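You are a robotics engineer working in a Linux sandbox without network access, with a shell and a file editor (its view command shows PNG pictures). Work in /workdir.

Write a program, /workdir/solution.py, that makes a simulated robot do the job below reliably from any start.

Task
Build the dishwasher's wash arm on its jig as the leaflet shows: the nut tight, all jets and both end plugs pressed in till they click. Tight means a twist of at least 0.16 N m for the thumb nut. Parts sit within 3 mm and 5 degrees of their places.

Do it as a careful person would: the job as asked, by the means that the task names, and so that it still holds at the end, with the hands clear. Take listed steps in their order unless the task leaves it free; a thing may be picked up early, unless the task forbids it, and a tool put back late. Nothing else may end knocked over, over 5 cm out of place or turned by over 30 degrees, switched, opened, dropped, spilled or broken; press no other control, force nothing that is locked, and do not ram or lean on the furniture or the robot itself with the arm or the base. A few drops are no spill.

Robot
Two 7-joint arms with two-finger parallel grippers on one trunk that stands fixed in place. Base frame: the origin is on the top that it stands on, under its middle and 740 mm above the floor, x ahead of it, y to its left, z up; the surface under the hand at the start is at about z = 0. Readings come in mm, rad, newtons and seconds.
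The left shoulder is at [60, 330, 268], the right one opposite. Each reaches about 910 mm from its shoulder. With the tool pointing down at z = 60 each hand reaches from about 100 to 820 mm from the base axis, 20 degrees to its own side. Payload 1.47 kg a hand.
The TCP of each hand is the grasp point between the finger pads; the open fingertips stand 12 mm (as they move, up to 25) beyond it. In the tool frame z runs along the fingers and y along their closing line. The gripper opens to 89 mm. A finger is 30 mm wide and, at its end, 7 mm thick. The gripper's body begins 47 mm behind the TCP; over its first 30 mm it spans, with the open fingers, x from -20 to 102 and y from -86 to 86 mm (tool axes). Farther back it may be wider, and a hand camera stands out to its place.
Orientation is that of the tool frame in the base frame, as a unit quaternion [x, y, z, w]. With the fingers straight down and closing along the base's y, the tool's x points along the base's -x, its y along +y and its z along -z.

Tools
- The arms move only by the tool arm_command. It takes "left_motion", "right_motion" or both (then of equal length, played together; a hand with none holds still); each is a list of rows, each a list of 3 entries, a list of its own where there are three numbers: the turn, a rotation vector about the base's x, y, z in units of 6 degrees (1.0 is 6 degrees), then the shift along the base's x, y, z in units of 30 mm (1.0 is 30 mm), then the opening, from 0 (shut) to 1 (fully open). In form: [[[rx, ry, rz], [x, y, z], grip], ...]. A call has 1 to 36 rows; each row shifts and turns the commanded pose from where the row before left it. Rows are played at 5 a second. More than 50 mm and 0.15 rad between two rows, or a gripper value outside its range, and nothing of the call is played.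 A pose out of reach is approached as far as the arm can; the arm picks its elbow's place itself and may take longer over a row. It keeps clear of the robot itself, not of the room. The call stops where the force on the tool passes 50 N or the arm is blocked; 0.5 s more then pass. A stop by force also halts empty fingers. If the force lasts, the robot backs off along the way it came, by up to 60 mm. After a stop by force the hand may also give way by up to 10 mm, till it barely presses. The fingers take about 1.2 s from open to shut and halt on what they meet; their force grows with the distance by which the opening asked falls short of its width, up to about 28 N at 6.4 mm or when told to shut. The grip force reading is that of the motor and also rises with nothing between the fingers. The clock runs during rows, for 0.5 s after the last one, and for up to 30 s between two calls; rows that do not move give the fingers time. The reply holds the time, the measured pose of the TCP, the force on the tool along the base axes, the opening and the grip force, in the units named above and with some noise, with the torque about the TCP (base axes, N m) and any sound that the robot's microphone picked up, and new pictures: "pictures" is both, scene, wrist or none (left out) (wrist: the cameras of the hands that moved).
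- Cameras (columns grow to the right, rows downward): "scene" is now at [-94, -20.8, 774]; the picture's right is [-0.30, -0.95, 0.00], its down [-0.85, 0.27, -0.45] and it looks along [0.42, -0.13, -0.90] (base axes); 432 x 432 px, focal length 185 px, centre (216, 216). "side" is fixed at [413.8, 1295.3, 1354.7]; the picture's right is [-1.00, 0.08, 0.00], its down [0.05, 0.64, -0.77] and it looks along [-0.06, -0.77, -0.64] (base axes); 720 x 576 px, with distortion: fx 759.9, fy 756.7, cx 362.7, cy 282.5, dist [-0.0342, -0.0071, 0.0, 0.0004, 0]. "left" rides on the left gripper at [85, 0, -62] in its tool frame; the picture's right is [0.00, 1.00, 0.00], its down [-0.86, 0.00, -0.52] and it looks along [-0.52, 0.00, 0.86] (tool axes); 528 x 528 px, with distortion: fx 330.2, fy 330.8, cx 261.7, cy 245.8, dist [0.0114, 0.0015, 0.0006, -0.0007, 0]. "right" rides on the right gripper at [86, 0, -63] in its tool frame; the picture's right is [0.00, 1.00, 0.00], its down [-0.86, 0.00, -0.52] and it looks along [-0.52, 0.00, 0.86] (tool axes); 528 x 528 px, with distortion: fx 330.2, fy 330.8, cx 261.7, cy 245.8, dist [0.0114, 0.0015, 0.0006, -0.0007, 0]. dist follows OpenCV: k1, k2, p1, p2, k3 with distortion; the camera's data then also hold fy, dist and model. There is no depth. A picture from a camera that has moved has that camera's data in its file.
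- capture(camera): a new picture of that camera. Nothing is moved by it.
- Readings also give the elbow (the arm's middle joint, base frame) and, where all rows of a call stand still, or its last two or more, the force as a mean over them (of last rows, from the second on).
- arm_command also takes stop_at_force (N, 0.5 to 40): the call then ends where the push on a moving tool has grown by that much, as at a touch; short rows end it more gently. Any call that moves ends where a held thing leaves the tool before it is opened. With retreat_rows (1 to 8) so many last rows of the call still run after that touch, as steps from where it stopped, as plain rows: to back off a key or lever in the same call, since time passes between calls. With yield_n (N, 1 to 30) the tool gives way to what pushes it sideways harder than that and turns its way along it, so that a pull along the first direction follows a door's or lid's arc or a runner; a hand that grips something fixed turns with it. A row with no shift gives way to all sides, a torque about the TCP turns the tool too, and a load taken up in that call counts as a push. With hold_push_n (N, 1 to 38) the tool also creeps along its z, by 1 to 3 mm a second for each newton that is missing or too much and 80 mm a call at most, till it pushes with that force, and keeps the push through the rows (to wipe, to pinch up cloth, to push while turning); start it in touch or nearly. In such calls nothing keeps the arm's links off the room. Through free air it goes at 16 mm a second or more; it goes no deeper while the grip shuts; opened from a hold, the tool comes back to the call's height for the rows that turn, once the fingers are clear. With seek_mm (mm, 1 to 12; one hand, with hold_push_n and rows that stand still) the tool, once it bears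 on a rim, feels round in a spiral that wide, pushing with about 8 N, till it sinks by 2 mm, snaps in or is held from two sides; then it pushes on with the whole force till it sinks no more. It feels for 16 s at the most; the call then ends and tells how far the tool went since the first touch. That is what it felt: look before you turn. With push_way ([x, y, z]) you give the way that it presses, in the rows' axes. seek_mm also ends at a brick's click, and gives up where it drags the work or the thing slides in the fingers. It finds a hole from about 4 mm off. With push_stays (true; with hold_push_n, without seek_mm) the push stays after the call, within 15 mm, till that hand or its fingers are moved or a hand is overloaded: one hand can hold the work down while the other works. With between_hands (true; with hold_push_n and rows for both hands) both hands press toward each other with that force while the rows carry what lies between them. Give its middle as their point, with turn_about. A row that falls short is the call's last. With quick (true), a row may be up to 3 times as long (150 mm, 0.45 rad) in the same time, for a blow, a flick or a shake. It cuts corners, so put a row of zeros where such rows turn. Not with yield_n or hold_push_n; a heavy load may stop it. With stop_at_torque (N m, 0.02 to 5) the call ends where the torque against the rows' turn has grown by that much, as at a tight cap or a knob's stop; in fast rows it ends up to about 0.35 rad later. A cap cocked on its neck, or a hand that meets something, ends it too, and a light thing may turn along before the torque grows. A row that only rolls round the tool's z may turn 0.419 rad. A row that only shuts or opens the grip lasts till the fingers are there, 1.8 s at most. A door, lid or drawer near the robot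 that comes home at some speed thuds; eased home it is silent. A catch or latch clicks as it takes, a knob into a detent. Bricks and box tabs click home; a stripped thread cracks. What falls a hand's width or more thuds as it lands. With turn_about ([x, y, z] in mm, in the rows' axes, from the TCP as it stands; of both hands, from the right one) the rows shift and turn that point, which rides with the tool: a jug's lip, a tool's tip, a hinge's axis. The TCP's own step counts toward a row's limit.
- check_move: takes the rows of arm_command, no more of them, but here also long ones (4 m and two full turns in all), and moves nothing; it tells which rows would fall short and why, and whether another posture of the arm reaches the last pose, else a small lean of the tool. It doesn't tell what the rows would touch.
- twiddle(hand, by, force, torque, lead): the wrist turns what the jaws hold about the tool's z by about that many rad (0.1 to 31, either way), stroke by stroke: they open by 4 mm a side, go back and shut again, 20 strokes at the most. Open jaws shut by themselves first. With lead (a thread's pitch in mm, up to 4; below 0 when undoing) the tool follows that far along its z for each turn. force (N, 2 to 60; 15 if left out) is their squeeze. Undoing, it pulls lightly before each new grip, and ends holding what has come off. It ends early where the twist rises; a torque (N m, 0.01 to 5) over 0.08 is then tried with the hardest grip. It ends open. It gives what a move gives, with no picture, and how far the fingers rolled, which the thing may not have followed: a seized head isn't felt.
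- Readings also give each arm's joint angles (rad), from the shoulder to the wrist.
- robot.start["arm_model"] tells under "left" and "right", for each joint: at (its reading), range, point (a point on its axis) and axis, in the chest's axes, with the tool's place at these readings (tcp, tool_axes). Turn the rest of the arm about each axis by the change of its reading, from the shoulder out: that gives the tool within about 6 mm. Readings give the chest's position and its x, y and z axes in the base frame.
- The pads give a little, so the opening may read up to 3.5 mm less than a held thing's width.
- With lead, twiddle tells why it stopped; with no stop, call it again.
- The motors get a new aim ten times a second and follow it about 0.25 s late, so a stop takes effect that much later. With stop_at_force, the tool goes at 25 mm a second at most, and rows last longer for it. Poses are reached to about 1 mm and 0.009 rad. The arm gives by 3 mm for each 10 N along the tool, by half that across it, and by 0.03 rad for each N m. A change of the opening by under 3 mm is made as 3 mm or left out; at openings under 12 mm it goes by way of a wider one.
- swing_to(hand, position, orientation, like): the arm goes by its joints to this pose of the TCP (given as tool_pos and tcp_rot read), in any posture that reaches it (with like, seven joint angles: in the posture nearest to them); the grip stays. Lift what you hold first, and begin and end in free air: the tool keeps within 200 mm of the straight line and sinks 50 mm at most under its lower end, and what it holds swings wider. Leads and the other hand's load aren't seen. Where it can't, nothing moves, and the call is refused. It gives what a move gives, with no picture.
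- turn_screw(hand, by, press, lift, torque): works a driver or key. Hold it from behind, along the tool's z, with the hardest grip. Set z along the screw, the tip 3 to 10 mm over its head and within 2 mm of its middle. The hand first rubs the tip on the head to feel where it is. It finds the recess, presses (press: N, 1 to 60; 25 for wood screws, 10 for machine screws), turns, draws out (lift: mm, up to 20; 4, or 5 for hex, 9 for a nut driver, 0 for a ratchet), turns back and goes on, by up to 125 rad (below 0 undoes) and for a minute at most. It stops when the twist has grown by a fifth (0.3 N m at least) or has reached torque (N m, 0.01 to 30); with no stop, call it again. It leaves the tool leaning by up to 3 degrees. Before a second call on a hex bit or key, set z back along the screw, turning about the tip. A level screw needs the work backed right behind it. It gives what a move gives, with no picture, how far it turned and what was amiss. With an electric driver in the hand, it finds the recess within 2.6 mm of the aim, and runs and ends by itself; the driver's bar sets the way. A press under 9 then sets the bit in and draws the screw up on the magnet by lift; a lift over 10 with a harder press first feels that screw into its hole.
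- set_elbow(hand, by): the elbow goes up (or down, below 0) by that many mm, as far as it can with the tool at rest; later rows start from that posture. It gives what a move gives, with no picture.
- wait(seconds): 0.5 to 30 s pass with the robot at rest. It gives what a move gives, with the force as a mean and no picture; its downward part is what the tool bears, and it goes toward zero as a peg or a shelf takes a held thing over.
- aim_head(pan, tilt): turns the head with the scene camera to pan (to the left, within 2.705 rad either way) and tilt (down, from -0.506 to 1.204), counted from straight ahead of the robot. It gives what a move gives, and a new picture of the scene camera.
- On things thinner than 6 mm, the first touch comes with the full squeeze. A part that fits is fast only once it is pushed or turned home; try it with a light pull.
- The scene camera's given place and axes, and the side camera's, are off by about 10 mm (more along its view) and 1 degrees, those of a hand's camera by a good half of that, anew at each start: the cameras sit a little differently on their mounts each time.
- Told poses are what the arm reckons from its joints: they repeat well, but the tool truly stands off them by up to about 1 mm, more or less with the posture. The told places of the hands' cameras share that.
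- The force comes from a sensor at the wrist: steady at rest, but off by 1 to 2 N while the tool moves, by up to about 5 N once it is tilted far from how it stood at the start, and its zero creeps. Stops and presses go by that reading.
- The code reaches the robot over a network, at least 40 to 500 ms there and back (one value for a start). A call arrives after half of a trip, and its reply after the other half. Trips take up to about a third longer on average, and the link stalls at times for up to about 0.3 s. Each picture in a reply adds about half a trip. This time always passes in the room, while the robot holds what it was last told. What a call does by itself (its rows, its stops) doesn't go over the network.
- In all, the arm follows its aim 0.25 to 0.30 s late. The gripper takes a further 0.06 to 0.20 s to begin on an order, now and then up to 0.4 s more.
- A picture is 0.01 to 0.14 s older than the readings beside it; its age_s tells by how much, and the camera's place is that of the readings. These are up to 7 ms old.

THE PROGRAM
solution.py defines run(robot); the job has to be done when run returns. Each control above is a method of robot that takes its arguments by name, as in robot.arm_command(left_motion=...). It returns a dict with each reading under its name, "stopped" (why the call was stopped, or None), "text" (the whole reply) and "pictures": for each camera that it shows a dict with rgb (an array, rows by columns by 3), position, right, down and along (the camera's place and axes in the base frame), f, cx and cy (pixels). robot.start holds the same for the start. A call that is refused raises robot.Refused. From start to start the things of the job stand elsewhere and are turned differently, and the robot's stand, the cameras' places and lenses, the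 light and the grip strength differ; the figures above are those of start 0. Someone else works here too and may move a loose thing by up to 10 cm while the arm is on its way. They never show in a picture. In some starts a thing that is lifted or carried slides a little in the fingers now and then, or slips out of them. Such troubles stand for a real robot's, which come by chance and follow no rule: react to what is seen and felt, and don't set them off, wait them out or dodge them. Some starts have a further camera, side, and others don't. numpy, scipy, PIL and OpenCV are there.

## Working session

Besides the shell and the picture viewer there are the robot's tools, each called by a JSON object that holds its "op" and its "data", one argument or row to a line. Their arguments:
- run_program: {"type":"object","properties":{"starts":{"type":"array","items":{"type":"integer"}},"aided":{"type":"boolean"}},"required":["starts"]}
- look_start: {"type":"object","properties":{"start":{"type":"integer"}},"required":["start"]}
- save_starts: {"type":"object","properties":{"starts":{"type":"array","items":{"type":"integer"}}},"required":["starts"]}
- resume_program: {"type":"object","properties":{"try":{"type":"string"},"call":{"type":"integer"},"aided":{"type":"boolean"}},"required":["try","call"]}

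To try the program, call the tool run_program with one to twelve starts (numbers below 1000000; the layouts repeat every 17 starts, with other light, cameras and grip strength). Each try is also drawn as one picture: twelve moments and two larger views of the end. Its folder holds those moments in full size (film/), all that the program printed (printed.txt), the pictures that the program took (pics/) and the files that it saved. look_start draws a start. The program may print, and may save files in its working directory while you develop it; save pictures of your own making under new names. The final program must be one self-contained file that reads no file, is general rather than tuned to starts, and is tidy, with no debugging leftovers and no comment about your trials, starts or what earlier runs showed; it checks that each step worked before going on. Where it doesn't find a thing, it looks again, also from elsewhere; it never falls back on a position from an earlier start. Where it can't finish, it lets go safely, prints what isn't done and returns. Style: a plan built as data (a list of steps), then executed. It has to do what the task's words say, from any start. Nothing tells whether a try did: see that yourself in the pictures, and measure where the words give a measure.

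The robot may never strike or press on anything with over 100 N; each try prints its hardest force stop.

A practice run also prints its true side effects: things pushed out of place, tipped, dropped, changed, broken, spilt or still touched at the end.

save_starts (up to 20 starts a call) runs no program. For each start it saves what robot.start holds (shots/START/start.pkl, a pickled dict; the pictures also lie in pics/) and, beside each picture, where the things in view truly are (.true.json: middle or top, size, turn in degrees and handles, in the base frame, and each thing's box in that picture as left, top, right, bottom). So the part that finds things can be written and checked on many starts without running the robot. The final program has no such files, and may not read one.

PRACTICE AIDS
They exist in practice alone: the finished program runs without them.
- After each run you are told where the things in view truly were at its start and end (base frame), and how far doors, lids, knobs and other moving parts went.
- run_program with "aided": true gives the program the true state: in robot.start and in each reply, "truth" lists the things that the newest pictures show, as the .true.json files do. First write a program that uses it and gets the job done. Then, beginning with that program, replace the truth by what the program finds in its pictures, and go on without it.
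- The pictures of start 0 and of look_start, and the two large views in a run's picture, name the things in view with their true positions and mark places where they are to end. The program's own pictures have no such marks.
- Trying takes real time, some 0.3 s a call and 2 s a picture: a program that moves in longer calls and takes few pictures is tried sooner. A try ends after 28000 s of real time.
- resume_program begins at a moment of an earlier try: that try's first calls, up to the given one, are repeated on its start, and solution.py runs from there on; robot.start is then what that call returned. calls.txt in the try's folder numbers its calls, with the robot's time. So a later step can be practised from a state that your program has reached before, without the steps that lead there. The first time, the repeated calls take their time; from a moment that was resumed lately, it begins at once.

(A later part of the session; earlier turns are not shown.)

```bash
cd /workdir; cat dev/p3.py
```

```text
# --------------------------------------------------------------------------------------- vision

def brush(radius):
    return cv2.getStructuringElement(cv2.MORPH_ELLIPSE, (2 * radius + 1, 2 * radius + 1))


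class View:
    """A picture from a hand's camera, balanced so that the work top is white."""

    def __init__(self, picture, tool, width, mount):
        u, _, vt = np.linalg.svd(np.array([picture[k] for k in ("right", "down", "along")]).T)
        self.told, self.tool = Pose(picture["position"], u @ vt), tool
        self.focal = np.array([picture["f"], picture.get("fy", picture["f"])])
        self.centre = np.array([picture["cx"], picture["cy"]]) - 0.5
        self.lens = np.array(picture.get("dist", np.zeros(5)), float)
        rgb = cv2.GaussianBlur(picture["rgb"].astype(np.float32), (0, 0), 0.8)
        grey = rgb.mean(2)
        low, high = np.percentile(grey, [60, 90])
        rgb /= np.median(rgb[(grey >= low) & (grey <= high)], 0)
        red, green, blue = np.moveaxis(rgb, 2, 0)
        self.light = rgb.mean(2)
        self.warmth = (red - blue) / (3 * self.light + 0.15)
        self.greenness = (green - (red + blue) / 2) / (3 * self.light + 0.15)
        self.ground = cv2.morphologyEx(self.light, cv2.MORPH_CLOSE, np.ones((71, 71), np.uint8))
        boxes = finger_boxes(width) + [((-20, -52, -70), (37, 52, -47))]
        self.gripper = [tool(corners(*box)) for box in boxes]
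        self.remount(mount)

    def remount(self, mount):
        """Corrects the camera's told place by a shift and a turn in its own axes."""
        self.camera = self.told * Pose(mount[:3], turn(mount[3:6]))
        self.local = self.camera.inverse()
        self.margin = 4 if mount.any() else 16

    @property
    def fingers(self):
        return self.paint(self.gripper, self.margin)

    def distort(self, flat):
        k1, k2, p1, p2, k3 = self.lens
        x, y = np.clip(flat[..., 0], -1.2, 1.2), np.clip(flat[..., 1], -1.2, 1.2)
        r = x * x + y * y
        radial = r * (k1 + r * (k2 + r * k3))
        return np.stack([x * radial + 2 * p1 * x * y + p2 * (r + 2 * x * x),
                         y * radial + p1 * (r + 2 * y * y) + 2 * p2 * x * y], -1)

    def project(self, points):
        q = self.local(points)
        flat = q[..., :2] / np.maximum(q[..., 2:], 5)
        return (flat + self.distort(flat)) * self.focal + self.centre

    def on_level(self, pixels, z):
        """Where the rays through the pixels meet a level plane."""
        flat = seen = (np.asarray(pixels, float) - self.centre) / self.focal
        for _ in range(4):
            flat = seen - self.distort(flat)
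        ray = np.concatenate([flat, np.ones_like(flat[..., :1])], -1) @ self.camera.R.T
        return self.camera.p + ray * (z - self.camera.p[2]) / np.minimum(ray[..., 2:], -0.05)

    def area(self, pixels, middle, z):
        """The area that a patch of pixels covers on a level plane."""
        spot, right, down = self.on_level(middle + [[0, 0], [1, 0], [0, 1]], z)
        return pixels.sum() * np.linalg.norm(np.cross(right - spot, down - spot))

    def paint(self, pieces, grow=0):
        """The pixels that convex pieces cover."""
        mask = np.zeros(self.light.shape, np.uint8)
        for piece in pieces:
            ahead = piece[self.local(piece)[:, 2] > 5]
            if len(ahead):
                hull = cv2.convexHull(np.round(self.project(ahead) * 4).astype(np.int32))
                cv2.fillConvexPoly(mask, hull, 1, shift=2)
        return cv2.dilate(mask, brush(grow)) > 0

    def shows(self, pixels, hidden):
        """Which of the pixels lie in the picture and are not hidden."""
        limit = np.array(hidden.shape[::-1]) - 4
        column, row = np.clip(np.round(pixels), 0, limit).astype(int).T
        return ((pixels > 3) & (pixels < limit)).all(-1) & ~hidden[row, column]

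    def evidence(self, colour):
        """An image that is positive on things of this colour."""
        if colour == "black":
            coloured = np.maximum(np.abs(self.warmth) - 0.075, self.greenness - 0.065)
            return 0.41 - self.light / np.maximum(self.ground, 0.7) - 20 * np.maximum(coloured, 0)
        return {"blue": np.minimum(-self.warmth - 0.135, 0.2 - 4 * self.greenness),
                "orange": self.warmth - 0.2, "brown": self.warmth - 0.075,
                "green": self.greenness - 0.065}[colour]


def blobs(mask, smallest):
    """The box (left, top, width, height), middle and pixels of each patch in a mask."""
    _, labels, stats, middles = cv2.connectedComponentsWithStats(mask.astype(np.uint8))
    return [(stats[k, :4], middles[k], labels == k)
            for k in range(1, len(stats)) if stats[k, 4] >= smallest]


def outline(view, pieces, pose):
    """Points of a model that lie on its outline in a view, with the outward normals there."""
    flats = [view.project(pose(piece)).astype(np.float32) for piece in pieces]
    hulls = [cv2.convexHull(flat, returnPoints=False)[:, 0] for flat in flats]
    anchors, normals = [], []
    for piece, flat, hull in zip(pieces, flats, hulls):
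        others = [f[h] for f, h in zip(flats, hulls) if f is not flat]
        for a, b in zip(hull, np.roll(hull, -1)):
            edge = flat[b] - flat[a]
            normal = np.array([edge[1], -edge[0]]) / (np.linalg.norm(edge) + 1e-6)
            normal *= np.sign(normal @ (flat[a] - flat.mean(0)))
            count = min(int(np.linalg.norm(edge) / 3) + 1, 30)
            for k in (np.arange(count) + 0.5) / count:
                pixel = tuple(map(float, flat[a] + k * edge))
                if all(cv2.pointPolygonTest(other, pixel, True) < -1.5 for other in others):
                    anchors.append(piece[a] + k * (piece[b] - piece[a]))
                    normals.append(normal)
    return np.reshape(anchors, (-1, 3)), np.reshape(normals, (-1, 2))


def visible_outline(view, pieces, pose, hidden):
    """The points of an outline that can be seen, their pixels and normals, and the count of all points."""
    anchors, normals = outline(view, pieces, pose)
    pixels = view.project(pose(anchors))
    seen = view.shows(pixels + 2 * normals, hidden) & view.shows(pixels - 2 * normals, hidden)
    return anchors[seen], pixels[seen], normals[seen], len(anchors)


def sample(image, pixels):
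    return map_coordinates(image, [pixels[..., 1], pixels[..., 0]], order=1, mode="nearest")


def steepest_fall(image, pixels, normals, reach):
    """Along each normal, the nearby point where the image falls most steeply."""
    steps = np.arange(-reach - 1, reach + 1.01, 0.25)
    values = sample(image, pixels[:, None] + steps[None, :, None] * normals[:, None])
    fall = values[:, :-8] - values[:, 8:]
    peak = np.maximum(fall - 0.7 * fall.max(1, keepdims=True), 0) + 1e-9
    peak *= np.abs(np.arange(fall.shape[1]) - fall.argmax(1)[:, None]) <= 5
    return pixels + normals * (peak @ steps[4:-4] / peak.sum(1))[:, None]


def fit_outline(sights, pieces, pose_of, start, reaches=(4, 2, 2), spread=30.0):
    """Fits a model to the edges in some views.

    Each sight is a view, an image that is high inside the model, and the pixels to ignore.
    `pose_of` gives the model's pose for some values, which begin at `start` and are expected
    within `spread` of zero. Returns the values and the share of the outline that agrees.
    """
    values, agreement = np.array(start, float), 0.0
    for reach in reaches:
        marks, total = [], 0
        for view, image, hidden in sights:
            anchors, pixels, normals, count = visible_outline(view, pieces, pose_of(values), hidden)
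            total += count
            if len(anchors) >= 6:
                marks.append((view, anchors, normals, steepest_fall(image, pixels, normals, reach)))
        if not marks:
            return values, 0.0

        def misfit(x):
            pose, blur = pose_of(x[:-1]), x[-1]
            return np.concatenate([((view.project(pose(anchors)) - edges) * normals).sum(1) + blur
                                   for view, anchors, normals, edges in marks] + [x[:-1] / spread, x[-1:]])

        result = least_squares(misfit, [*values, 0], loss="cauchy", f_scale=0.8, max_nfev=25)
        values = result.x[:-1]
        agreement = (np.abs(result.fun[:-len(result.x)]) < 1.0).sum() / total
    return values, agreement


def sight_hole(view, pose, radius, hidden, reaches=(3, 2)):
    """The true middle of a dark hole that is expected in the xy plane of a pose, or None."""
    values, agreement = fit_outline([(view, -view.light, hidden)], [disc(radius)],
                                    lambda x: pose * Pose([*x, 0]), [0, 0], reaches)
    return pose([*values, 0]) if agreement > 0.7 else None


# The wash arm is known by its row of holes.

def hole_pose(arm, y):
    return arm * Pose([0, y, WASH_ARM.height])


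def find_wash_arm(view, level, near=None):
    """Looks for the wash arm lying at a level. Returns its pose and the pixel of each hole seen."""
    top, spots = level + WASH_ARM.height, []
    for (_, _, width, height), middle, pixels in blobs((view.light < 0.55 * view.ground) & ~view.fingers, 15):
        if 35 < view.area(pixels, middle, top) < 190 and pixels.sum() > 0.55 * width * height:
            spots.append(view.on_level(middle, top))
    spots, rows = np.reshape(spots, (-1, 3)), np.array(sorted(ARM_HOLES))
    best, best_score = None, 3.4 if near else 6.0
    for a, b in itertools.combinations(spots, 2):
        a, b = (a, b) if a[1] < b[1] else (b, a)
        length = np.linalg.norm(b - a)
        for first, last in itertools.combinations(rows, 2):
            if last - first < 100 or abs(length / (last - first) - 1) > 0.06:
                continue
            holes = a + (rows[:, None] - first) * (b - a) / (last - first)
            if near and np.linalg.norm((holes[4] - near.p)[:2]) > 20:
                continue
            gaps = np.linalg.norm(holes[:, None] - spots, axis=2)
            score = np.maximum(1 - (gaps.min(1) / 4) ** 2, 0).sum() - abs(length / (last - first) - 1)
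            if score > best_score:
                best, best_score = (flat_pose(*holes[4, :2], level, bearing(b - a) - 90), gaps), score
    if best is None:
        return None, {}
    pose, gaps = best
    if near and pose.R[:, 1] @ near.R[:, 1] < 0:
        pose, gaps = pose * Pose(R=turn(180 * UP)), gaps[::-1]
    seen = {}
    for y, gap in zip(rows, gaps):
        if gap.min() < 4:
            middle = sight_hole(view, Pose(spots[gap.argmin()]), ARM_HOLES[y], view.fingers)
            if middle is not None:
                seen[y] = view.project(middle)
    return (pose, seen) if len(seen) >= 3 else (None, {})


def adjust(sightings, arm, mount, free_mount):
    """Fits the wash arm's pose, and the camera's mount if it is free, to the holes seen.

    Returns the pose, the mount and the typical misfit in pixels.
    """
    def unpack(x):
        return (flat_pose(*(arm.p + x[:3]), bearing(arm.R[:, 0]) + x[3]),
                x[4:] if free_mount else mount)

    def misfit(x):
        pose, mounted = unpack(x)
        parts = [x[2:3] * (1.5 if free_mount else 20), x[4:7] / 30, x[7:] / 3]
        for view, seen in sightings:
            view.remount(mounted)
            holes = pose([[0, y, WASH_ARM.height] for y in seen])
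            parts.append((view.project(holes) - list(seen.values())).ravel())
        return np.concatenate(parts)

    start = np.concatenate([np.zeros(4), mount if free_mount else []])
    best = least_squares(misfit, start, loss="soft_l1", f_scale=0.5).x
    return *unpack(best), np.percentile(np.abs(misfit(best)), 75)


# The jig is a dark plate with a bright collar in its middle.

JIG_PIECES = [corners((-40, -160, 0), (40, 160, PLATE_TOP))] + [
    corners((-25, 125 * end, 0), (25, 145 * end, 56)) for end in (-1, 1)]
SPINDLE_PIECES = [np.concatenate([disc(radius, bottom), disc(radius, top)]) for radius, bottom, top
                  in ((COLLAR_RADIUS, COLLAR_TOP - 0.5, COLLAR_TOP), (7, COLLAR_TOP, SPINDLE_TOP))]


def find_jig(views, around):
    """The jig's pose from several views of the place around a point, or None."""
    step, ticks = 2.0, np.arange(-400, 401, 2.0)
    grid = np.stack(np.meshgrid(around[0] + ticks, around[1] + ticks, [PLATE_TOP]), -1)[:, :, 0]
    votes, count = np.zeros(grid.shape[:2], np.float32), np.zeros(grid.shape[:2], np.float32)
    for view in views:
        pixels = view.project(grid.reshape(-1, 3))
        seen = view.shows(pixels, view.fingers).reshape(votes.shape)
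        light = sample(view.light, pixels).reshape(votes.shape)
        votes += seen * np.where(light < 0.42, 1, -1)
        count += seen
    votes /= np.maximum(count, 1)
    offsets = np.stack(np.meshgrid(*[np.arange(-180, 181, step)] * 2, [0]), -1)[:, :, 0]
    found = []
    for yaw in range(-90, 90, 3):
        x, y, _ = np.abs(np.moveaxis(offsets @ turn(yaw * UP), 2, 0))
        plate = (x < 40) & (y < 160) & (np.hypot(x, y) > 28)
        pattern = (plate / plate.sum() - ((x < 54) & (y < 174) & ((x > 44) | (y > 164))) / 5000)
        _, score, _, (column, row) = cv2.minMaxLoc(cv2.filter2D(votes, -1, pattern.astype(np.float32)))
        found.append((score, flat_pose(*grid[row, column, :2], 0, yaw)))
    score, jig = max(found, key=lambda pair: pair[0])
    if score < 0.9:
        return None
    moved, _ = fit_outline([(view, -view.light, view.fingers) for view in views], JIG_PIECES[:1],
                           lambda x: jig * flat_pose(x[0], x[1], 0, x[2]), [0, 0, 0], (8, 4, 2))
    jig = jig * flat_pose(moved[0], moved[1], 0, moved[2])
    sights = [(view, view.light, view.fingers | view.paint([jig(SPINDLE_PIECES[1])], 1)) for view in views]
    moved, agreement = fit_outline(sights, SPINDLE_PIECES[:1], lambda x: jig * Pose(x), [0, 0, 0])
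    return jig * Pose(moved) if agreement > 0.3 else None


# The leaflet is known by its pictures of a blue and an orange jet, which stand side by side.

ICON_HEIGHT, ICON_GAP = 116.0, 79.5
BLUE_ICON = np.array([59.0, 135.0, 0.0])


def find_leaflet(views):
    """The pose of the middle of the leaflet's lower edge, or None."""
    icons, found = {"blue": [], "orange": []}, []
    for view, colour in itertools.product(views, icons):
        rim = np.pad(view.fingers[2:-2, 2:-2], 2, constant_values=True)
        for (_, _, width, height), middle, pixels in blobs(view.evidence(colour) > 0.03, 60):
            if (pixels.sum() > 0.55 * width * height and not (pixels & rim).any()
                    and 200 < view.area(pixels, middle, ICON_HEIGHT) < 600):
                icons[colour].append(view.on_level(middle, ICON_HEIGHT))
    for blue, orange in itertools.product(*icons.values()):
        yaw = wrap(bearing(blue - orange) - 90)
        if abs(np.linalg.norm(blue - orange) - ICON_GAP) < 5 and abs(yaw) < 35:
            found.append([*(blue - turn(yaw * UP) @ BLUE_ICON)[:2], 0, yaw])
    return flat_pose(*np.median(found, 0)) if found else None


# Small parts are known by their colour and outline.

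def resting_poses(kind, level):
    """The ways in which a part can rest at a level, each with a handicap if it is unusual."""
    in_hole = level in (TRAY_TOP, ARM_TOP)
    yield Pose((level + (0 if in_hole else kind.stem)) * UP), 0.08 if kind is PLUG else 0.0
    if kind.stem:
        yield Pose((level + kind.height) * UP, turn([180, 0, 0])), 0.08
    for yaw in range(0, 360 if kind.stem else 180, 15):
        yield (Pose((level + kind.radius) * UP, turn_onto(UP, heading(yaw))),
               0.0 if kind is PLUG else 0.08)


def pieces_in_sight(kind, pose):
    """The pieces of a part, without the stem if that is down a hole."""
    return kind.pieces()[:1] if pose.axis[2] > 0.9 and pose.p[2] > kind.stem + 3 else kind.pieces()


class Scan:
    """The pixels of a view that have the colour of one kind of part.

    What lies on the `ignored` solids does not count; the `screens` may hide a part that is lower.
    """

    def __init__(self, view, kind, ignored, screens):
        self.view, self.kind, self.image = view, kind, view.evidence(kind.colour)
        self.blind = view.fingers | view.paint([s.hull for s in ignored], 2)
        mask = cv2.morphologyEx(np.uint8((self.image > 0) & ~self.blind), cv2.MORPH_OPEN, brush(1))
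        self.mask = binary_fill_holes(mask) & ~self.blind
        self.cover = np.zeros(mask.shape, np.float32)
        for solid in sorted(screens, key=lambda solid: solid.hull[:, 2].max()):
            self.cover[view.paint([solid.hull], 2)] = solid.hull[:, 2].max()

    def hidden(self, height):
        """The pixels that tell nothing about a part whose middle is at a height."""
        return self.blind | ((self.cover > height) & ~self.mask)

    def silhouette(self, pose, grow=0):
        return self.view.paint([pose(piece) for piece in pieces_in_sight(self.kind, pose)], grow)

    def size(self, point):
        """The part's radius in pixels, were it at a point."""
        return self.view.focal[0] * self.kind.radius / max(self.view.local(point)[2], 20)

    def match(self, pose):
        """How well the pixels agree with a part in a pose, and the share of it that can be seen."""
        middle = pose(self.kind.middle)
        pixel, size = self.view.project(middle), self.size(middle)
        if (pixel < size).any() or (pixel > np.array(self.mask.shape[::-1]) - size).any():
            return 0.0, 0.0
        model = self.silhouette(pose)
        shown = model & ~self.hidden(middle[2])
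        around = cv2.circle(np.zeros(model.shape, np.uint8), tuple(map(int, pixel)), int(2.8 * size), 1, -1)
        either = shown | (self.mask & (around > 0))
        return (np.count_nonzero(shown & self.mask) / (np.count_nonzero(either) + 1),
                np.count_nonzero(shown) / (np.count_nonzero(model) + 1))

    def guesses(self, levels):
        """For each patch of a fitting size, the resting poses that cover it best."""
        for (left, top, width, height), middle, pixels in blobs(self.mask, 50):
            size = self.size(self.view.on_level(middle, 10))
            too_warm = self.kind is RING and np.median(self.view.warmth[pixels]) > 0.3
            cut_off = pixels[[0, -1]].any() or pixels[:, [0, -1]].any()
            if too_warm or cut_off or not 1 < max(width, height) / size < 7:
                continue
            margin, play = int(3 * size) + 4, int(size) + 1
            window = np.s_[max(top - margin, 0):top + height + margin,
                           max(left - margin, 0):left + width + margin]
            trials = []
            for level in levels(lambda z: self.view.on_level(middle, z)):
                votes = np.pad(np.where(pixels, 1, np.where(self.hidden(level + 4), 0, -1))[window], play)
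                for pose, handicap in resting_poses(self.kind, level):
                    centre = pose(self.kind.middle)
                    start = self.view.on_level(middle, centre[2])
                    model = self.silhouette(pose.shifted(start - centre))[window]
                    scores = cv2.matchTemplate(np.float32(votes), np.float32(model), cv2.TM_CCORR)
                    best = middle + cv2.minMaxLoc(scores)[3] - play
                    trials.append((pose.shifted(self.view.on_level(best, centre[2]) - centre), handicap))
            yield from sorted(trials, key=lambda trial: trial[1] - self.match(trial[0])[0])[:3]


def joint_match(scans, pose):
    matches, shares = np.array([scan.match(pose) for scan in scans]).T
    return matches @ shares ** 2 / max(shares @ shares, 0.4)


def refine(scans, rough):
    """Fits a resting pose to the edges in the scans. Returns it, and the share of crisp outline."""
    kind = scans[0].kind
    pieces, lying = pieces_in_sight(kind, rough), abs(rough.axis[2]) < 0.7

    def pose_of(x):
        return Pose(rough.p + [x[0], x[1], 0], turn(x[2] * lying * UP) @ rough.R)

    sights = [(scan.view, scan.image, scan.hidden(rough(kind.middle)[2]))
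              for scan in scans if scan.match(rough)[1] > 0.3]
    pose = pose_of(fit_outline(sights, pieces, pose_of, [0, 0, 0])[0])
    crisp = []
    for view, image, hidden in sights:
        _, pixels, normals, _ = visible_outline(view, pieces, pose, hidden)
        near, far = (sample(image, pixels - k * normals) - sample(image, pixels + k * normals) for k in (1.5, 4.5))
        crisp += list(near > 0.5 * far + 0.02)
    return pose, np.mean(crisp or [0])


def find_parts(scans, levels, expected=()):
    """The parts that the scans agree on, as (match, pose), the best match first.

    `levels` tells the surfaces along a line of sight. Poses that are `expected` are preferred.
    """
    kind, found = scans[0].kind, []
    guesses = [(pose, -0.05) for pose in expected]
    for pose, handicap in itertools.chain(*(scan.guesses(levels) for scan in scans)):
        alike = any(np.linalg.norm(pose.p - other.p) < 20 and pose.axis @ other.axis > 0.85 for other in expected)
        guesses.append((pose, -0.05 if alike else handicap))
    while guesses:
        rated = sorted(((joint_match(scans, pose) - handicap, pose, handicap) for pose, handicap in guesses),
                       key=lambda rating: -rating[0])
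        best, leader, _ = rated[0]
        if best < 0.5:
            break
        rivals = [(*refine(scans, pose), handicap) for rank, (score, pose, handicap) in enumerate(rated)
                  if (rank < 3 or handicap < 0) and score > best - 0.25 and np.linalg.norm(pose.p - leader.p) < 30]
        pose = max(rivals, key=lambda rival: joint_match(scans, rival[0]) + 0.7 * rival[1] - rival[2])[0]
        found.append((joint_match(scans, pose), pose))
        for scan in scans:
            explained = scan.silhouette(pose, 3)
            scan.blind, scan.mask = scan.blind | explained, scan.mask & ~explained
        guesses = [(pose, handicap) for score, pose, handicap in rated[1:] if score > 0.3]
    return sorted(found, key=lambda pair: -pair[0])
```

```bash
cd /workdir; sed -n 1,400p dev/p4.py
```

```text
# ------------------------------------------------------------------------------------ the bench

class Bench:
    """What is known of the things on the work top."""

    def __init__(self, kinds):
        self.parts = [Part(kind) for kind in kinds]
        self.arm = next(part for part in self.parts if part.kind is WASH_ARM)
        self.jig = None
        self.jig_solids, self.leaflet, self.tray, self.clutter = [], [], [], []

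    def having(self, state, kind=None):
        return [part for part in self.parts if part.state == state and kind in (None, part.kind)]

    def part_solids(self, *without):
        return [solid for part in self.parts if part.state != "lost" and part not in without
                for solid in part.solids()]

    def solids(self, *without):
        return (ROBOT_SOLIDS + self.jig_solids + self.leaflet + self.tray + self.clutter
                + self.part_solids(*without))

    def assembly(self):
        """The room that the finished wash arm takes up."""
        return [Solid(self.jig, (-20, -ARM_END, ARM_SEAT), (20, ARM_END, ARM_TOP + 16)),
                Solid(self.jig, (-27, -90, ARM_SEAT), (27, 90, NUT_SEAT + NUT.height))]

    def scans(self, views, kind, *without):
        """Scans for one kind of part, in which the other known things are not mistaken for it."""
        screens = ROBOT_SOLIDS + self.jig_solids + self.tray + self.part_solids(*without)
        if kind is PLUG:
            return [Scan(view, kind, self.leaflet + screens, []) for view in views]
        alike = (RING, ORANGE_JET) if kind in (RING, ORANGE_JET) else (kind,)
        unlike = [p for p in self.parts if p.kind not in alike or (p.kind is RING and p.state == "fitted")]
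        return [Scan(view, kind, self.leaflet + self.part_solids(*unlike, *without), screens) for view in views]

    def levels(self, point_at):
        """The heights of the surfaces that a line of sight meets; `point_at` follows that line."""
        tops = {PLATE_TOP: self.jig_solids[:1], TRAY_TOP: self.tray,
                ARM_TOP: self.arm.solids() if self.arm.state == "fitted" else []}
        found = [level for level, solids in tops.items()
                 if clearance(point_at(level + 8)[None] - 9 * UP, solids) < 2]
        spot = point_at(8)
        on_top = spot[0] > 0 and any(np.linalg.norm(spot - p) < REACH for p in SHOULDERS.values())
        if on_top and clearance(spot[None], self.jig_solids[:1] + self.tray + self.leaflet) > 0:
            found.append(0.0)
        return found

    def seat(self, kind, y):
        """The place of a jet on top of the wash arm, or of a plug in one of its ends."""
        if kind is PLUG:
            return self.arm.pose * Pose([0, y, WASH_ARM.height / 2], turn_onto(UP, [0, np.sign(y), 0]))
        return hole_pose(self.arm.pose, y)

    def perches(self, kind):
        """The poses in which a part of this kind may be on the spindle or in an end of the wash arm."""
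        mounted = self.arm.state == "fitted"
        if kind is PLUG:
            return [self.seat(kind, end * (ARM_END + gap)) for end in (-1, 1) for gap in (0, 7) if mounted]
        levels = {NUT: (NUT_SEAT, SPINDLE_TOP - 3.5),
                  RING: (ARM_TOP if mounted else COLLAR_TOP, SPINDLE_SHOULDER, SPINDLE_TOP)}
        return [self.jig.shifted(level * UP) for level in levels.get(kind, ())]

    def note(self, part, pose):
        part.pose, part.state = pose, "loose"
        self.clutter = [solid for solid in self.clutter if solid.distance(part.middle[None])[0] > 0]

    def note_clutter(self, views):
        """Takes dark things that do not belong to the job as obstacles."""
        ticks = np.arange(-500, 501, 10.0)
        grid = np.stack(np.meshgrid(self.jig.p[0] + ticks, self.jig.p[1] + 200 + ticks, [25.0]), -1)[:, :, 0]
        dark, seen = np.zeros((2, *grid.shape[:2]))
        for scan in self.scans(views, PLUG):
            pixels = scan.view.project(grid.reshape(-1, 3))
            shown = scan.view.shows(pixels, scan.blind).reshape(seen.shape)
            dark += shown & map_coordinates(scan.mask, pixels.T[::-1], order=0).reshape(seen.shape)
            seen += shown
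        for _, _, cells in blobs(dark > 0.7 * np.maximum(seen, 1), 12):
            (x, y), radius = cv2.minEnclosingCircle(np.float32(grid[cells][:, :2]))
            solid = post(Pose([x, y, 0]), radius + 5, 0, 65)
            if radius < 110 and all(solid.distance(p.middle[None])[0] > 15 for p in self.having("loose")):
                self.clutter.append(solid)

    def free_spots(self, part):
        """Open places on the work top, those near the part first."""
        solids = self.solids(part) + self.assembly()
        spots = [self.jig([x, y, 0]) for x in range(-220, 61, 20) for y in range(-160, 381, 20)]
        rooms = [clearance(spot + [[0, 0, 5], [0, 0, 45]], solids, 70) for spot in spots]
        costs = [np.linalg.norm(spot - part.middle) - 8 * room for spot, room in zip(spots, rooms)]
        return [spots[k] for k in np.argsort(costs) if rooms[k] > 45]


# --------------------------------------------------------------------------------------- grasps

APPROACH = 92.0
CARRY_HEIGHT = 46.0
TIP_GAP = 1.8
TURN_FROM, TURN_TO = -60.0, 30.0


@dataclass
class Grasp:
    tool: Pose
    widths: tuple
    opening: float
    cost: float

    @property
    def hover(self):
        return self.tool.shifted(-APPROACH * self.tool.axis)


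def grasp_at(point, floor, yaw, pitch, offset, widths, gap, cost):
    """A grasp with the fingertips at the height `floor` and `point` at `offset` along the tool's x."""
    R = attitude(yaw, pitch)
    corner = min((R @ [x - offset, 0, 0])[2] for x in (-15, 15))
    depth = (point[2] + corner - floor) / -R[2, 2]
    tool = Pose(point - R @ [offset, 0, fingertip(widths[0]) - depth], R)
    return Grasp(tool, widths, widths[1] + 2 * gap, cost + abs(pitch) + 3 * (7 - gap))


def floor_under(part):
    """The height down to which the fingers may reach beside a part."""
    if part.lying:
        return part.pose.p[2] - part.kind.radius + TIP_GAP
    return min(part.pose.p[2], part.pose(part.kind.height * UP)[2]) + TIP_GAP


def head_middle(part):
    return part.pose((part.kind.height - part.kind.taper) / 2 * UP)


def fitting_grasps(part):
    """Grasps that leave free the faces on which the part is fitted."""
    kind, floor, widths = part.kind, floor_under(part), (2 * part.kind.radius,) * 2
    for gap in (7, 3.5):
        if kind is WASH_ARM:
            for yaw, pitch in itertools.product((90, 270), (0, -14, -28)):
                yield grasp_at(part.middle, floor + 1.2, bearing(part.pose.R[:, 0]) + yaw, pitch, 0,
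                               widths, gap, 0)
        elif kind is PLUG:
            for yaw, offset in ((180, -17), (0, 17)):
                yield grasp_at(part.pose.p, floor, bearing(part.pose.axis) + yaw, 0, offset,
                               widths, gap, 20 * (offset > 0))
        else:
            for yaw, pitch in itertools.product(range(0, 360, 15), (0,) if kind is NUT else (0, -12, -24)):
                yield grasp_at(part.pose(4 * UP), floor + 2.2 * (kind is NUT), yaw, pitch, pitch / 2.4,
                               widths, gap, abs(wrap(yaw - 90)) / 15)


def fetching_grasps(part):
    """Grasps that are only good enough to take a small part to a better place."""
    kind, floor = part.kind, floor_under(part)
    points = part.pose(part.points())
    for swing in range(0, 360, 15):
        yaw = swing + (bearing(part.pose.axis) if part.lying else 0)
        across = points @ heading(yaw + 90)
        point = part.middle if part.lying and swing % 180 else head_middle(part)
        point = point + heading(yaw + 90) * ((across.max() + across.min()) / 2 - point @ heading(yaw + 90))
        width = across.max() - across.min()
        square = not part.lying or swing % 90 == 0
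        widths = (width if square else min(2 * kind.radius, kind.height + kind.stem), width)
        cost = 0 if not part.lying or swing % 180 == 0 else 10 if square else 40
        for gap, (pitch, offset) in itertools.product((7, 3.5), ((0, 0), (0, 9), (0, -9), (-25, -8), (-50, -11))):
            yield grasp_at(point, floor, yaw, pitch, offset, widths, gap, cost + abs(offset))


def turning_grasps(part):
    """Grasps from which a quarter turn of the hand brings an upset part toward its proper rest."""
    point, floor = head_middle(part), floor_under(part)
    slope = np.radians(-TURN_FROM)
    offset = min((point[2] - floor - 2.2 * np.cos(slope)) / np.sin(slope) - 15, 5)
    swings = range(0, 360, 15) if not part.lying else (0,) if part.kind.stem else (0, 180)
    for swing in swings:
        yaw = swing + (bearing(part.pose.axis) if part.lying else 0)
        yield grasp_at(point, floor, yaw, TURN_FROM, offset, (2 * part.kind.radius,) * 2, 7, 0)


def useful_grasps(part):
    return turning_grasps(part) if part.upset else fitting_grasps(part)


def awkwardness(hand, tool):
    """A cost for tool poses near the limits of the arm; infinite where it should not go."""
    twist, span, pitch = abs(hand.twist(tool) - 180), hand.span(tool.p), angles(tool.R)[1]
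    if span > REACH or max(hand.strain(tool), hand.strain(tool.shifted(50 * UP))) > 0:
        return np.inf
    return np.inf if pitch < -40 and (twist > 50 or span < 430) else 3 * max(twist - 150, 0)


def rank_grasps(hand, part, grasps, solids):
    """The grasps that the hand has room for, the best first."""
    ranked, bodies = [], {}
    near = [solid for solid in solids if solid.distance(part.middle[None])[0] < 330]
    for grasp in grasps:
        cost = grasp.cost + awkwardness(hand, grasp.tool)
        if cost == np.inf:
            continue
        if grasp.opening not in bodies:
            bodies[grasp.opening] = gripper_points(grasp.opening)
        points = grasp.tool(bodies[grasp.opening])
        raised = np.maximum(points, [-np.inf, -np.inf, floor_under(part) + 6.5])
        room = clearance(raised, near, 8)
        if room > 1 and clearance(points, near, 1) > 0.3:
            tried = sum(Pose(R=R).error_to(Pose(R=grasp.tool.R))[1] < 20 for R in part.failed_grasps)
            ranked.append((cost + 5 * (8 - room) + 25 * tried, grasp))
    for _, grasp in sorted(ranked, key=lambda pair: pair[0]):
        way_in = [grasp.tool.toward(grasp.hover, share) for share in (0.15, 0.35, 0.6, 1)]
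        if all(clearance(pose(bodies[grasp.opening]), near, 2) > 1 for pose in way_in):
            yield grasp


# -------------------------------------------------------------------------------------- the job

PARKED = {"left": Pose([400, 420, 340], attitude(90)), "right": Pose([480, -500, 340], attitude(90))}
OVERVIEW = [Pose([x, y, z], attitude(0, pitch)) for x, y, z, pitch in (
    (410, 100, 320, -15), (220, 20, 300, -20), (250, -190, 290, -20), (330, -120, 320, 25))]
MORE_OVERVIEW = [Pose([x, y, z], attitude(yaw, pitch)) for x, y, z, yaw, pitch in (
    (330, 0, 340, 0, 25), (330, -240, 340, 0, 25), (280, -60, 340, 90, -25), (280, -260, 320, 90, -25))]
CALIBRATION_VIEWS = ((250, 45, 5), (260, 110, -28), (240, 180, -10), (250, 250, 0), (205, 90, -5),
                     (270, 140, 10), (270, 300, -15))
GOOD_MATCH = 0.62
LANE = 76.0
NUT_TWIST, NUT_PITCH = 0.25, 1.25


class Job:
    def __init__(self, robot, kinds):
        readings = dict(robot.start)
        self.hands = {side: Hand(robot, side, readings) for side in SHOULDERS}
        self.bench = Bench(kinds)

    # Getting about

    def routes(self, hand, goal):
        """Lists of corners that lead to a goal. A part is carried low and beside the jig if it can be."""
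        here, jig = hand.pose, self.bench.jig
        if hand.part:
            low = [[here.toward(goal, max(1 - LANE / (np.linalg.norm((goal.p - here.p)[:2]) + 1), 0)).p]]
            for x in (-LANE, LANE):
                first, last = (jig([x, jig.inverse()(pose.p)[1], 0]) for pose in (here, goal))
                low += [[last], [first, last]]

            def cost(vias):
                legs = list(zip([here.p] + vias, vias + [goal.p]))
                nearest = min(hand.span(a + k * (b - a)) for a, b in legs for k in (0, 0.25, 0.5, 0.75))
                return sum(np.linalg.norm((b - a)[:2]) for a, b in legs) + 5 * max(280 - nearest, 0)

            for vias in sorted(low, key=cost):
                turned = [Pose(via, goal.R if via is vias[-1] else here.R).at_height(here.p[2]) for via in vias]
                top = max(here.p[2], goal.p[2])
                yield turned + [turned[-1].at_height(top), goal.at_height(top), goal]
        for level in (0, 150, 220, 340):
            start, end = here.at_height(max(level, here.p[2])), goal.at_height(max(level, goal.p[2]))
            yield [start, end, goal]
            if jig:
                lane = [Pose([jig.p[0], *pose.p[1:]], pose.R) for pose in (start, end)]
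                yield [start, *lane, end, goal]

    def route(self, hand, goal):
        """The poses along a free way to a goal, or None."""
        solids, body = self.bench.solids(hand.part), hand.body()
        room_at_goal = clearance(goal(body), solids, 12)
        room = min(room_at_goal, clearance(hand.pose(body), solids, 12)) - 1
        strain = max(hand.strain(hand.pose), 0) + 1
        if room_at_goal < 1 or hand.span(goal.p) > REACH or hand.strain(goal) > 0:
            return None
        for corners in self.routes(hand, goal):
            if all(hand.strain(pose) < strain and clearance(pose(body), solids, 12) >= room
                   for pose in hand.path(corners, 20)):
                poses = hand.path(corners, 35 if hand.part else 45)
                if hand.can_follow(poses):
                    return poses
        return None

    def travel(self, hand, goal):
        """Goes to a goal if there is a way. Returns whether it did."""
        poses = self.route(hand, goal)
        if not poses:
            return False
        while poses:
            folded = [k for k, pose in enumerate(poses) if hand.strain(pose) > -70]
            count = max(folded[0], 4) if folded else len(poses)
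            hand.follow(poses[:count])
            poses = poses[count:]
            if hand.elbow_out > 90 or clearance(hand.pose(hand.body()), self.bench.solids(hand.part), 30) >= 30:
                hand.straighten()
        hand.go(goal)
        return True

    def must_travel(self, hand, goal):
        if not self.travel(hand, goal):
            raise Trouble(f"the {hand.side} hand found no free way")

    def draw_back(self, hand, height):
        """Lifts the hand until its lowest point is at a height, backing out from under an overhang."""
        here, body, solids = hand.pose, hand.body(), self.bench.solids(hand.part)
        rise = max(height - here(body)[:, 2].min(), 0) * UP
        if min(clearance(here.shifted(k * rise)(body), solids, 2) for k in (0.4, 0.7, 1)) < 1 < rise[2]:
            if here.axis[2] > -0.95:
                here = here.shifted(-55 * here.axis)
                hand.go(here)
                rise = max(height - here(body)[:, 2].min(), 0) * UP
        hand.follow(hand.path([here.shifted(rise)], 35, unwind=False))

    def park(self, hand):
        if hand.pose.error_to(PARKED[hand.side])[0] > 10:
            self.must_travel(hand, PARKED[hand.side])

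    def other(self, hand):
        return next(other for other in self.hands.values() if other is not hand)

    # Finding things

    def views(self, hand, poses):
        """Takes a picture from each of the poses that can be reached."""
        for pose in poses:
            hand.opening = FULL_OPENING
            if self.travel(hand, pose):
                yield hand.look()

    def two_views(self, hand, point, distance):
        """Pictures of a place from two sides."""
        outward = bearing(point - hand.shoulder)
        poses = [viewpoint(point, distance, outward + twist, -8) for twist in (120, 240, 180, 50, 310)]
        return list(itertools.islice(self.views(hand, poses), 2))

    def calibrate(self, hand, views):
        """Fits the camera's mount and the wash arm's pose to more pictures of the arm's holes."""
        arm = self.bench.arm
        aim = arm.pose(WASH_ARM.height * UP) + [45 if arm.state == "loose" else 15, 20, 0]
        poses = [viewpoint(aim, *view) for view in CALIBRATION_VIEWS]
        poses = [pose for pose in poses if hand.span(pose.p) > 270]
        views = views + list(itertools.islice(self.views(hand, poses), 5))
        sightings = [(view, find_wash_arm(view, arm.pose.p[2], arm.pose)[1]) for view in views]
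        sightings = [(view, seen) for view, seen in sightings if seen]
        if len(sightings) < 3:
            raise Trouble("too few holes of the wash arm were seen")
        pose, mount, misfit = adjust(sightings, arm.pose, hand.mount, True)
        if misfit > 0.9:
            raise Trouble("the pictures of the wash arm do not agree")
        arm.pose, hand.mount = pose.at_height(arm.pose.p[2]), mount
        for view in views:
            view.remount(mount)
        return views

    def sight(self, hand, part, views, near, reach):
        """The pose in which some pictures show a part within reach of a pose, or None."""
        if part.kind is WASH_ARM:
            for level in (0.0, ARM_SEAT):
                found = [(view, *find_wash_arm(view, level, near if reach < 50 else None)) for view in views]
                found = [(view, pose, seen) for view, pose, seen in found if seen]
                if found:
                    view, pose, seen = max(found, key=lambda sighting: len(sighting[2]))
                    pose, _, misfit = adjust([(view, seen)], pose, hand.mount, False)
                    if misfit < 1.2:
                        return pose.at_height(level)
            return None
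        expected = [near] * (reach < 50) + self.bench.perches(part.kind)
        for match, pose in find_parts(self.bench.scans(views, part.kind, part), self.bench.levels, expected):
            if match > GOOD_MATCH and np.linalg.norm(pose.p - near.p) < reach:
                return pose
        return None

    def search(self, hand, part):
        """Looks for a lost part, first where it was last and then all over the work top."""
        last = part.pose or self.bench.jig.shifted([0, 200, 0])
        places = [self.bench.jig([x, y, 0]) for x in (-170, 40) for y in (-300, -90, 120, 330)]
        places = [last.at_height(0).p] + sorted(places, key=lambda place: np.linalg.norm(place - last.p))
        sides = ((120, 300, -18), (240, 300, -18), (180, 260, 5), (50, 260, 5), (310, 260, 5))
        order = sorted(itertools.product(range(len(places)), range(len(sides))), key=sum)
        poses = [viewpoint(places[p], sides[s][1], bearing(places[p] - hand.shoulder) + sides[s][0], sides[s][2])
                 for p, s in order]
        for view in self.views(hand, poses):
            lead = self.sight(hand, part, [view], last, np.inf)
            if lead:
                views = self.two_views(hand, lead(part.kind.middle), 220) or [view]
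                pose = self.sight(hand, part, views, lead, 40)
                if pose:
                    return self.bench.note(part, pose)
        raise DeadEnd(f"a {part.kind.name} is nowhere to be seen")

    def check_place(self, hand, part):
        """Corrects a part's pose from a picture. Returns how it has moved from the pose expected."""
        expected = part.pose
        pose = self.sight(hand, part, [hand.look()], expected, 40)
        if pose is None:
            part.state = "lost"
            raise Trouble(f"the {part.kind.name} is not where it was")
        self.bench.note(part, pose)
        if not part.lying and part.kind is not WASH_ARM:
            part.pose = Pose(pose.p, turn_onto(expected.axis, pose.axis) @ expected.R)
        return part.pose * expected.inverse()

    # Handling parts

    def grip(self, hand, part, grasps):
        """Closes the fingers on a part. Returns False if none of the grasps can be reached."""
        for grasp in itertools.islice(rank_grasps(hand, part, grasps, self.bench.solids(part)), 10):
            hand.opening = grasp.opening
```

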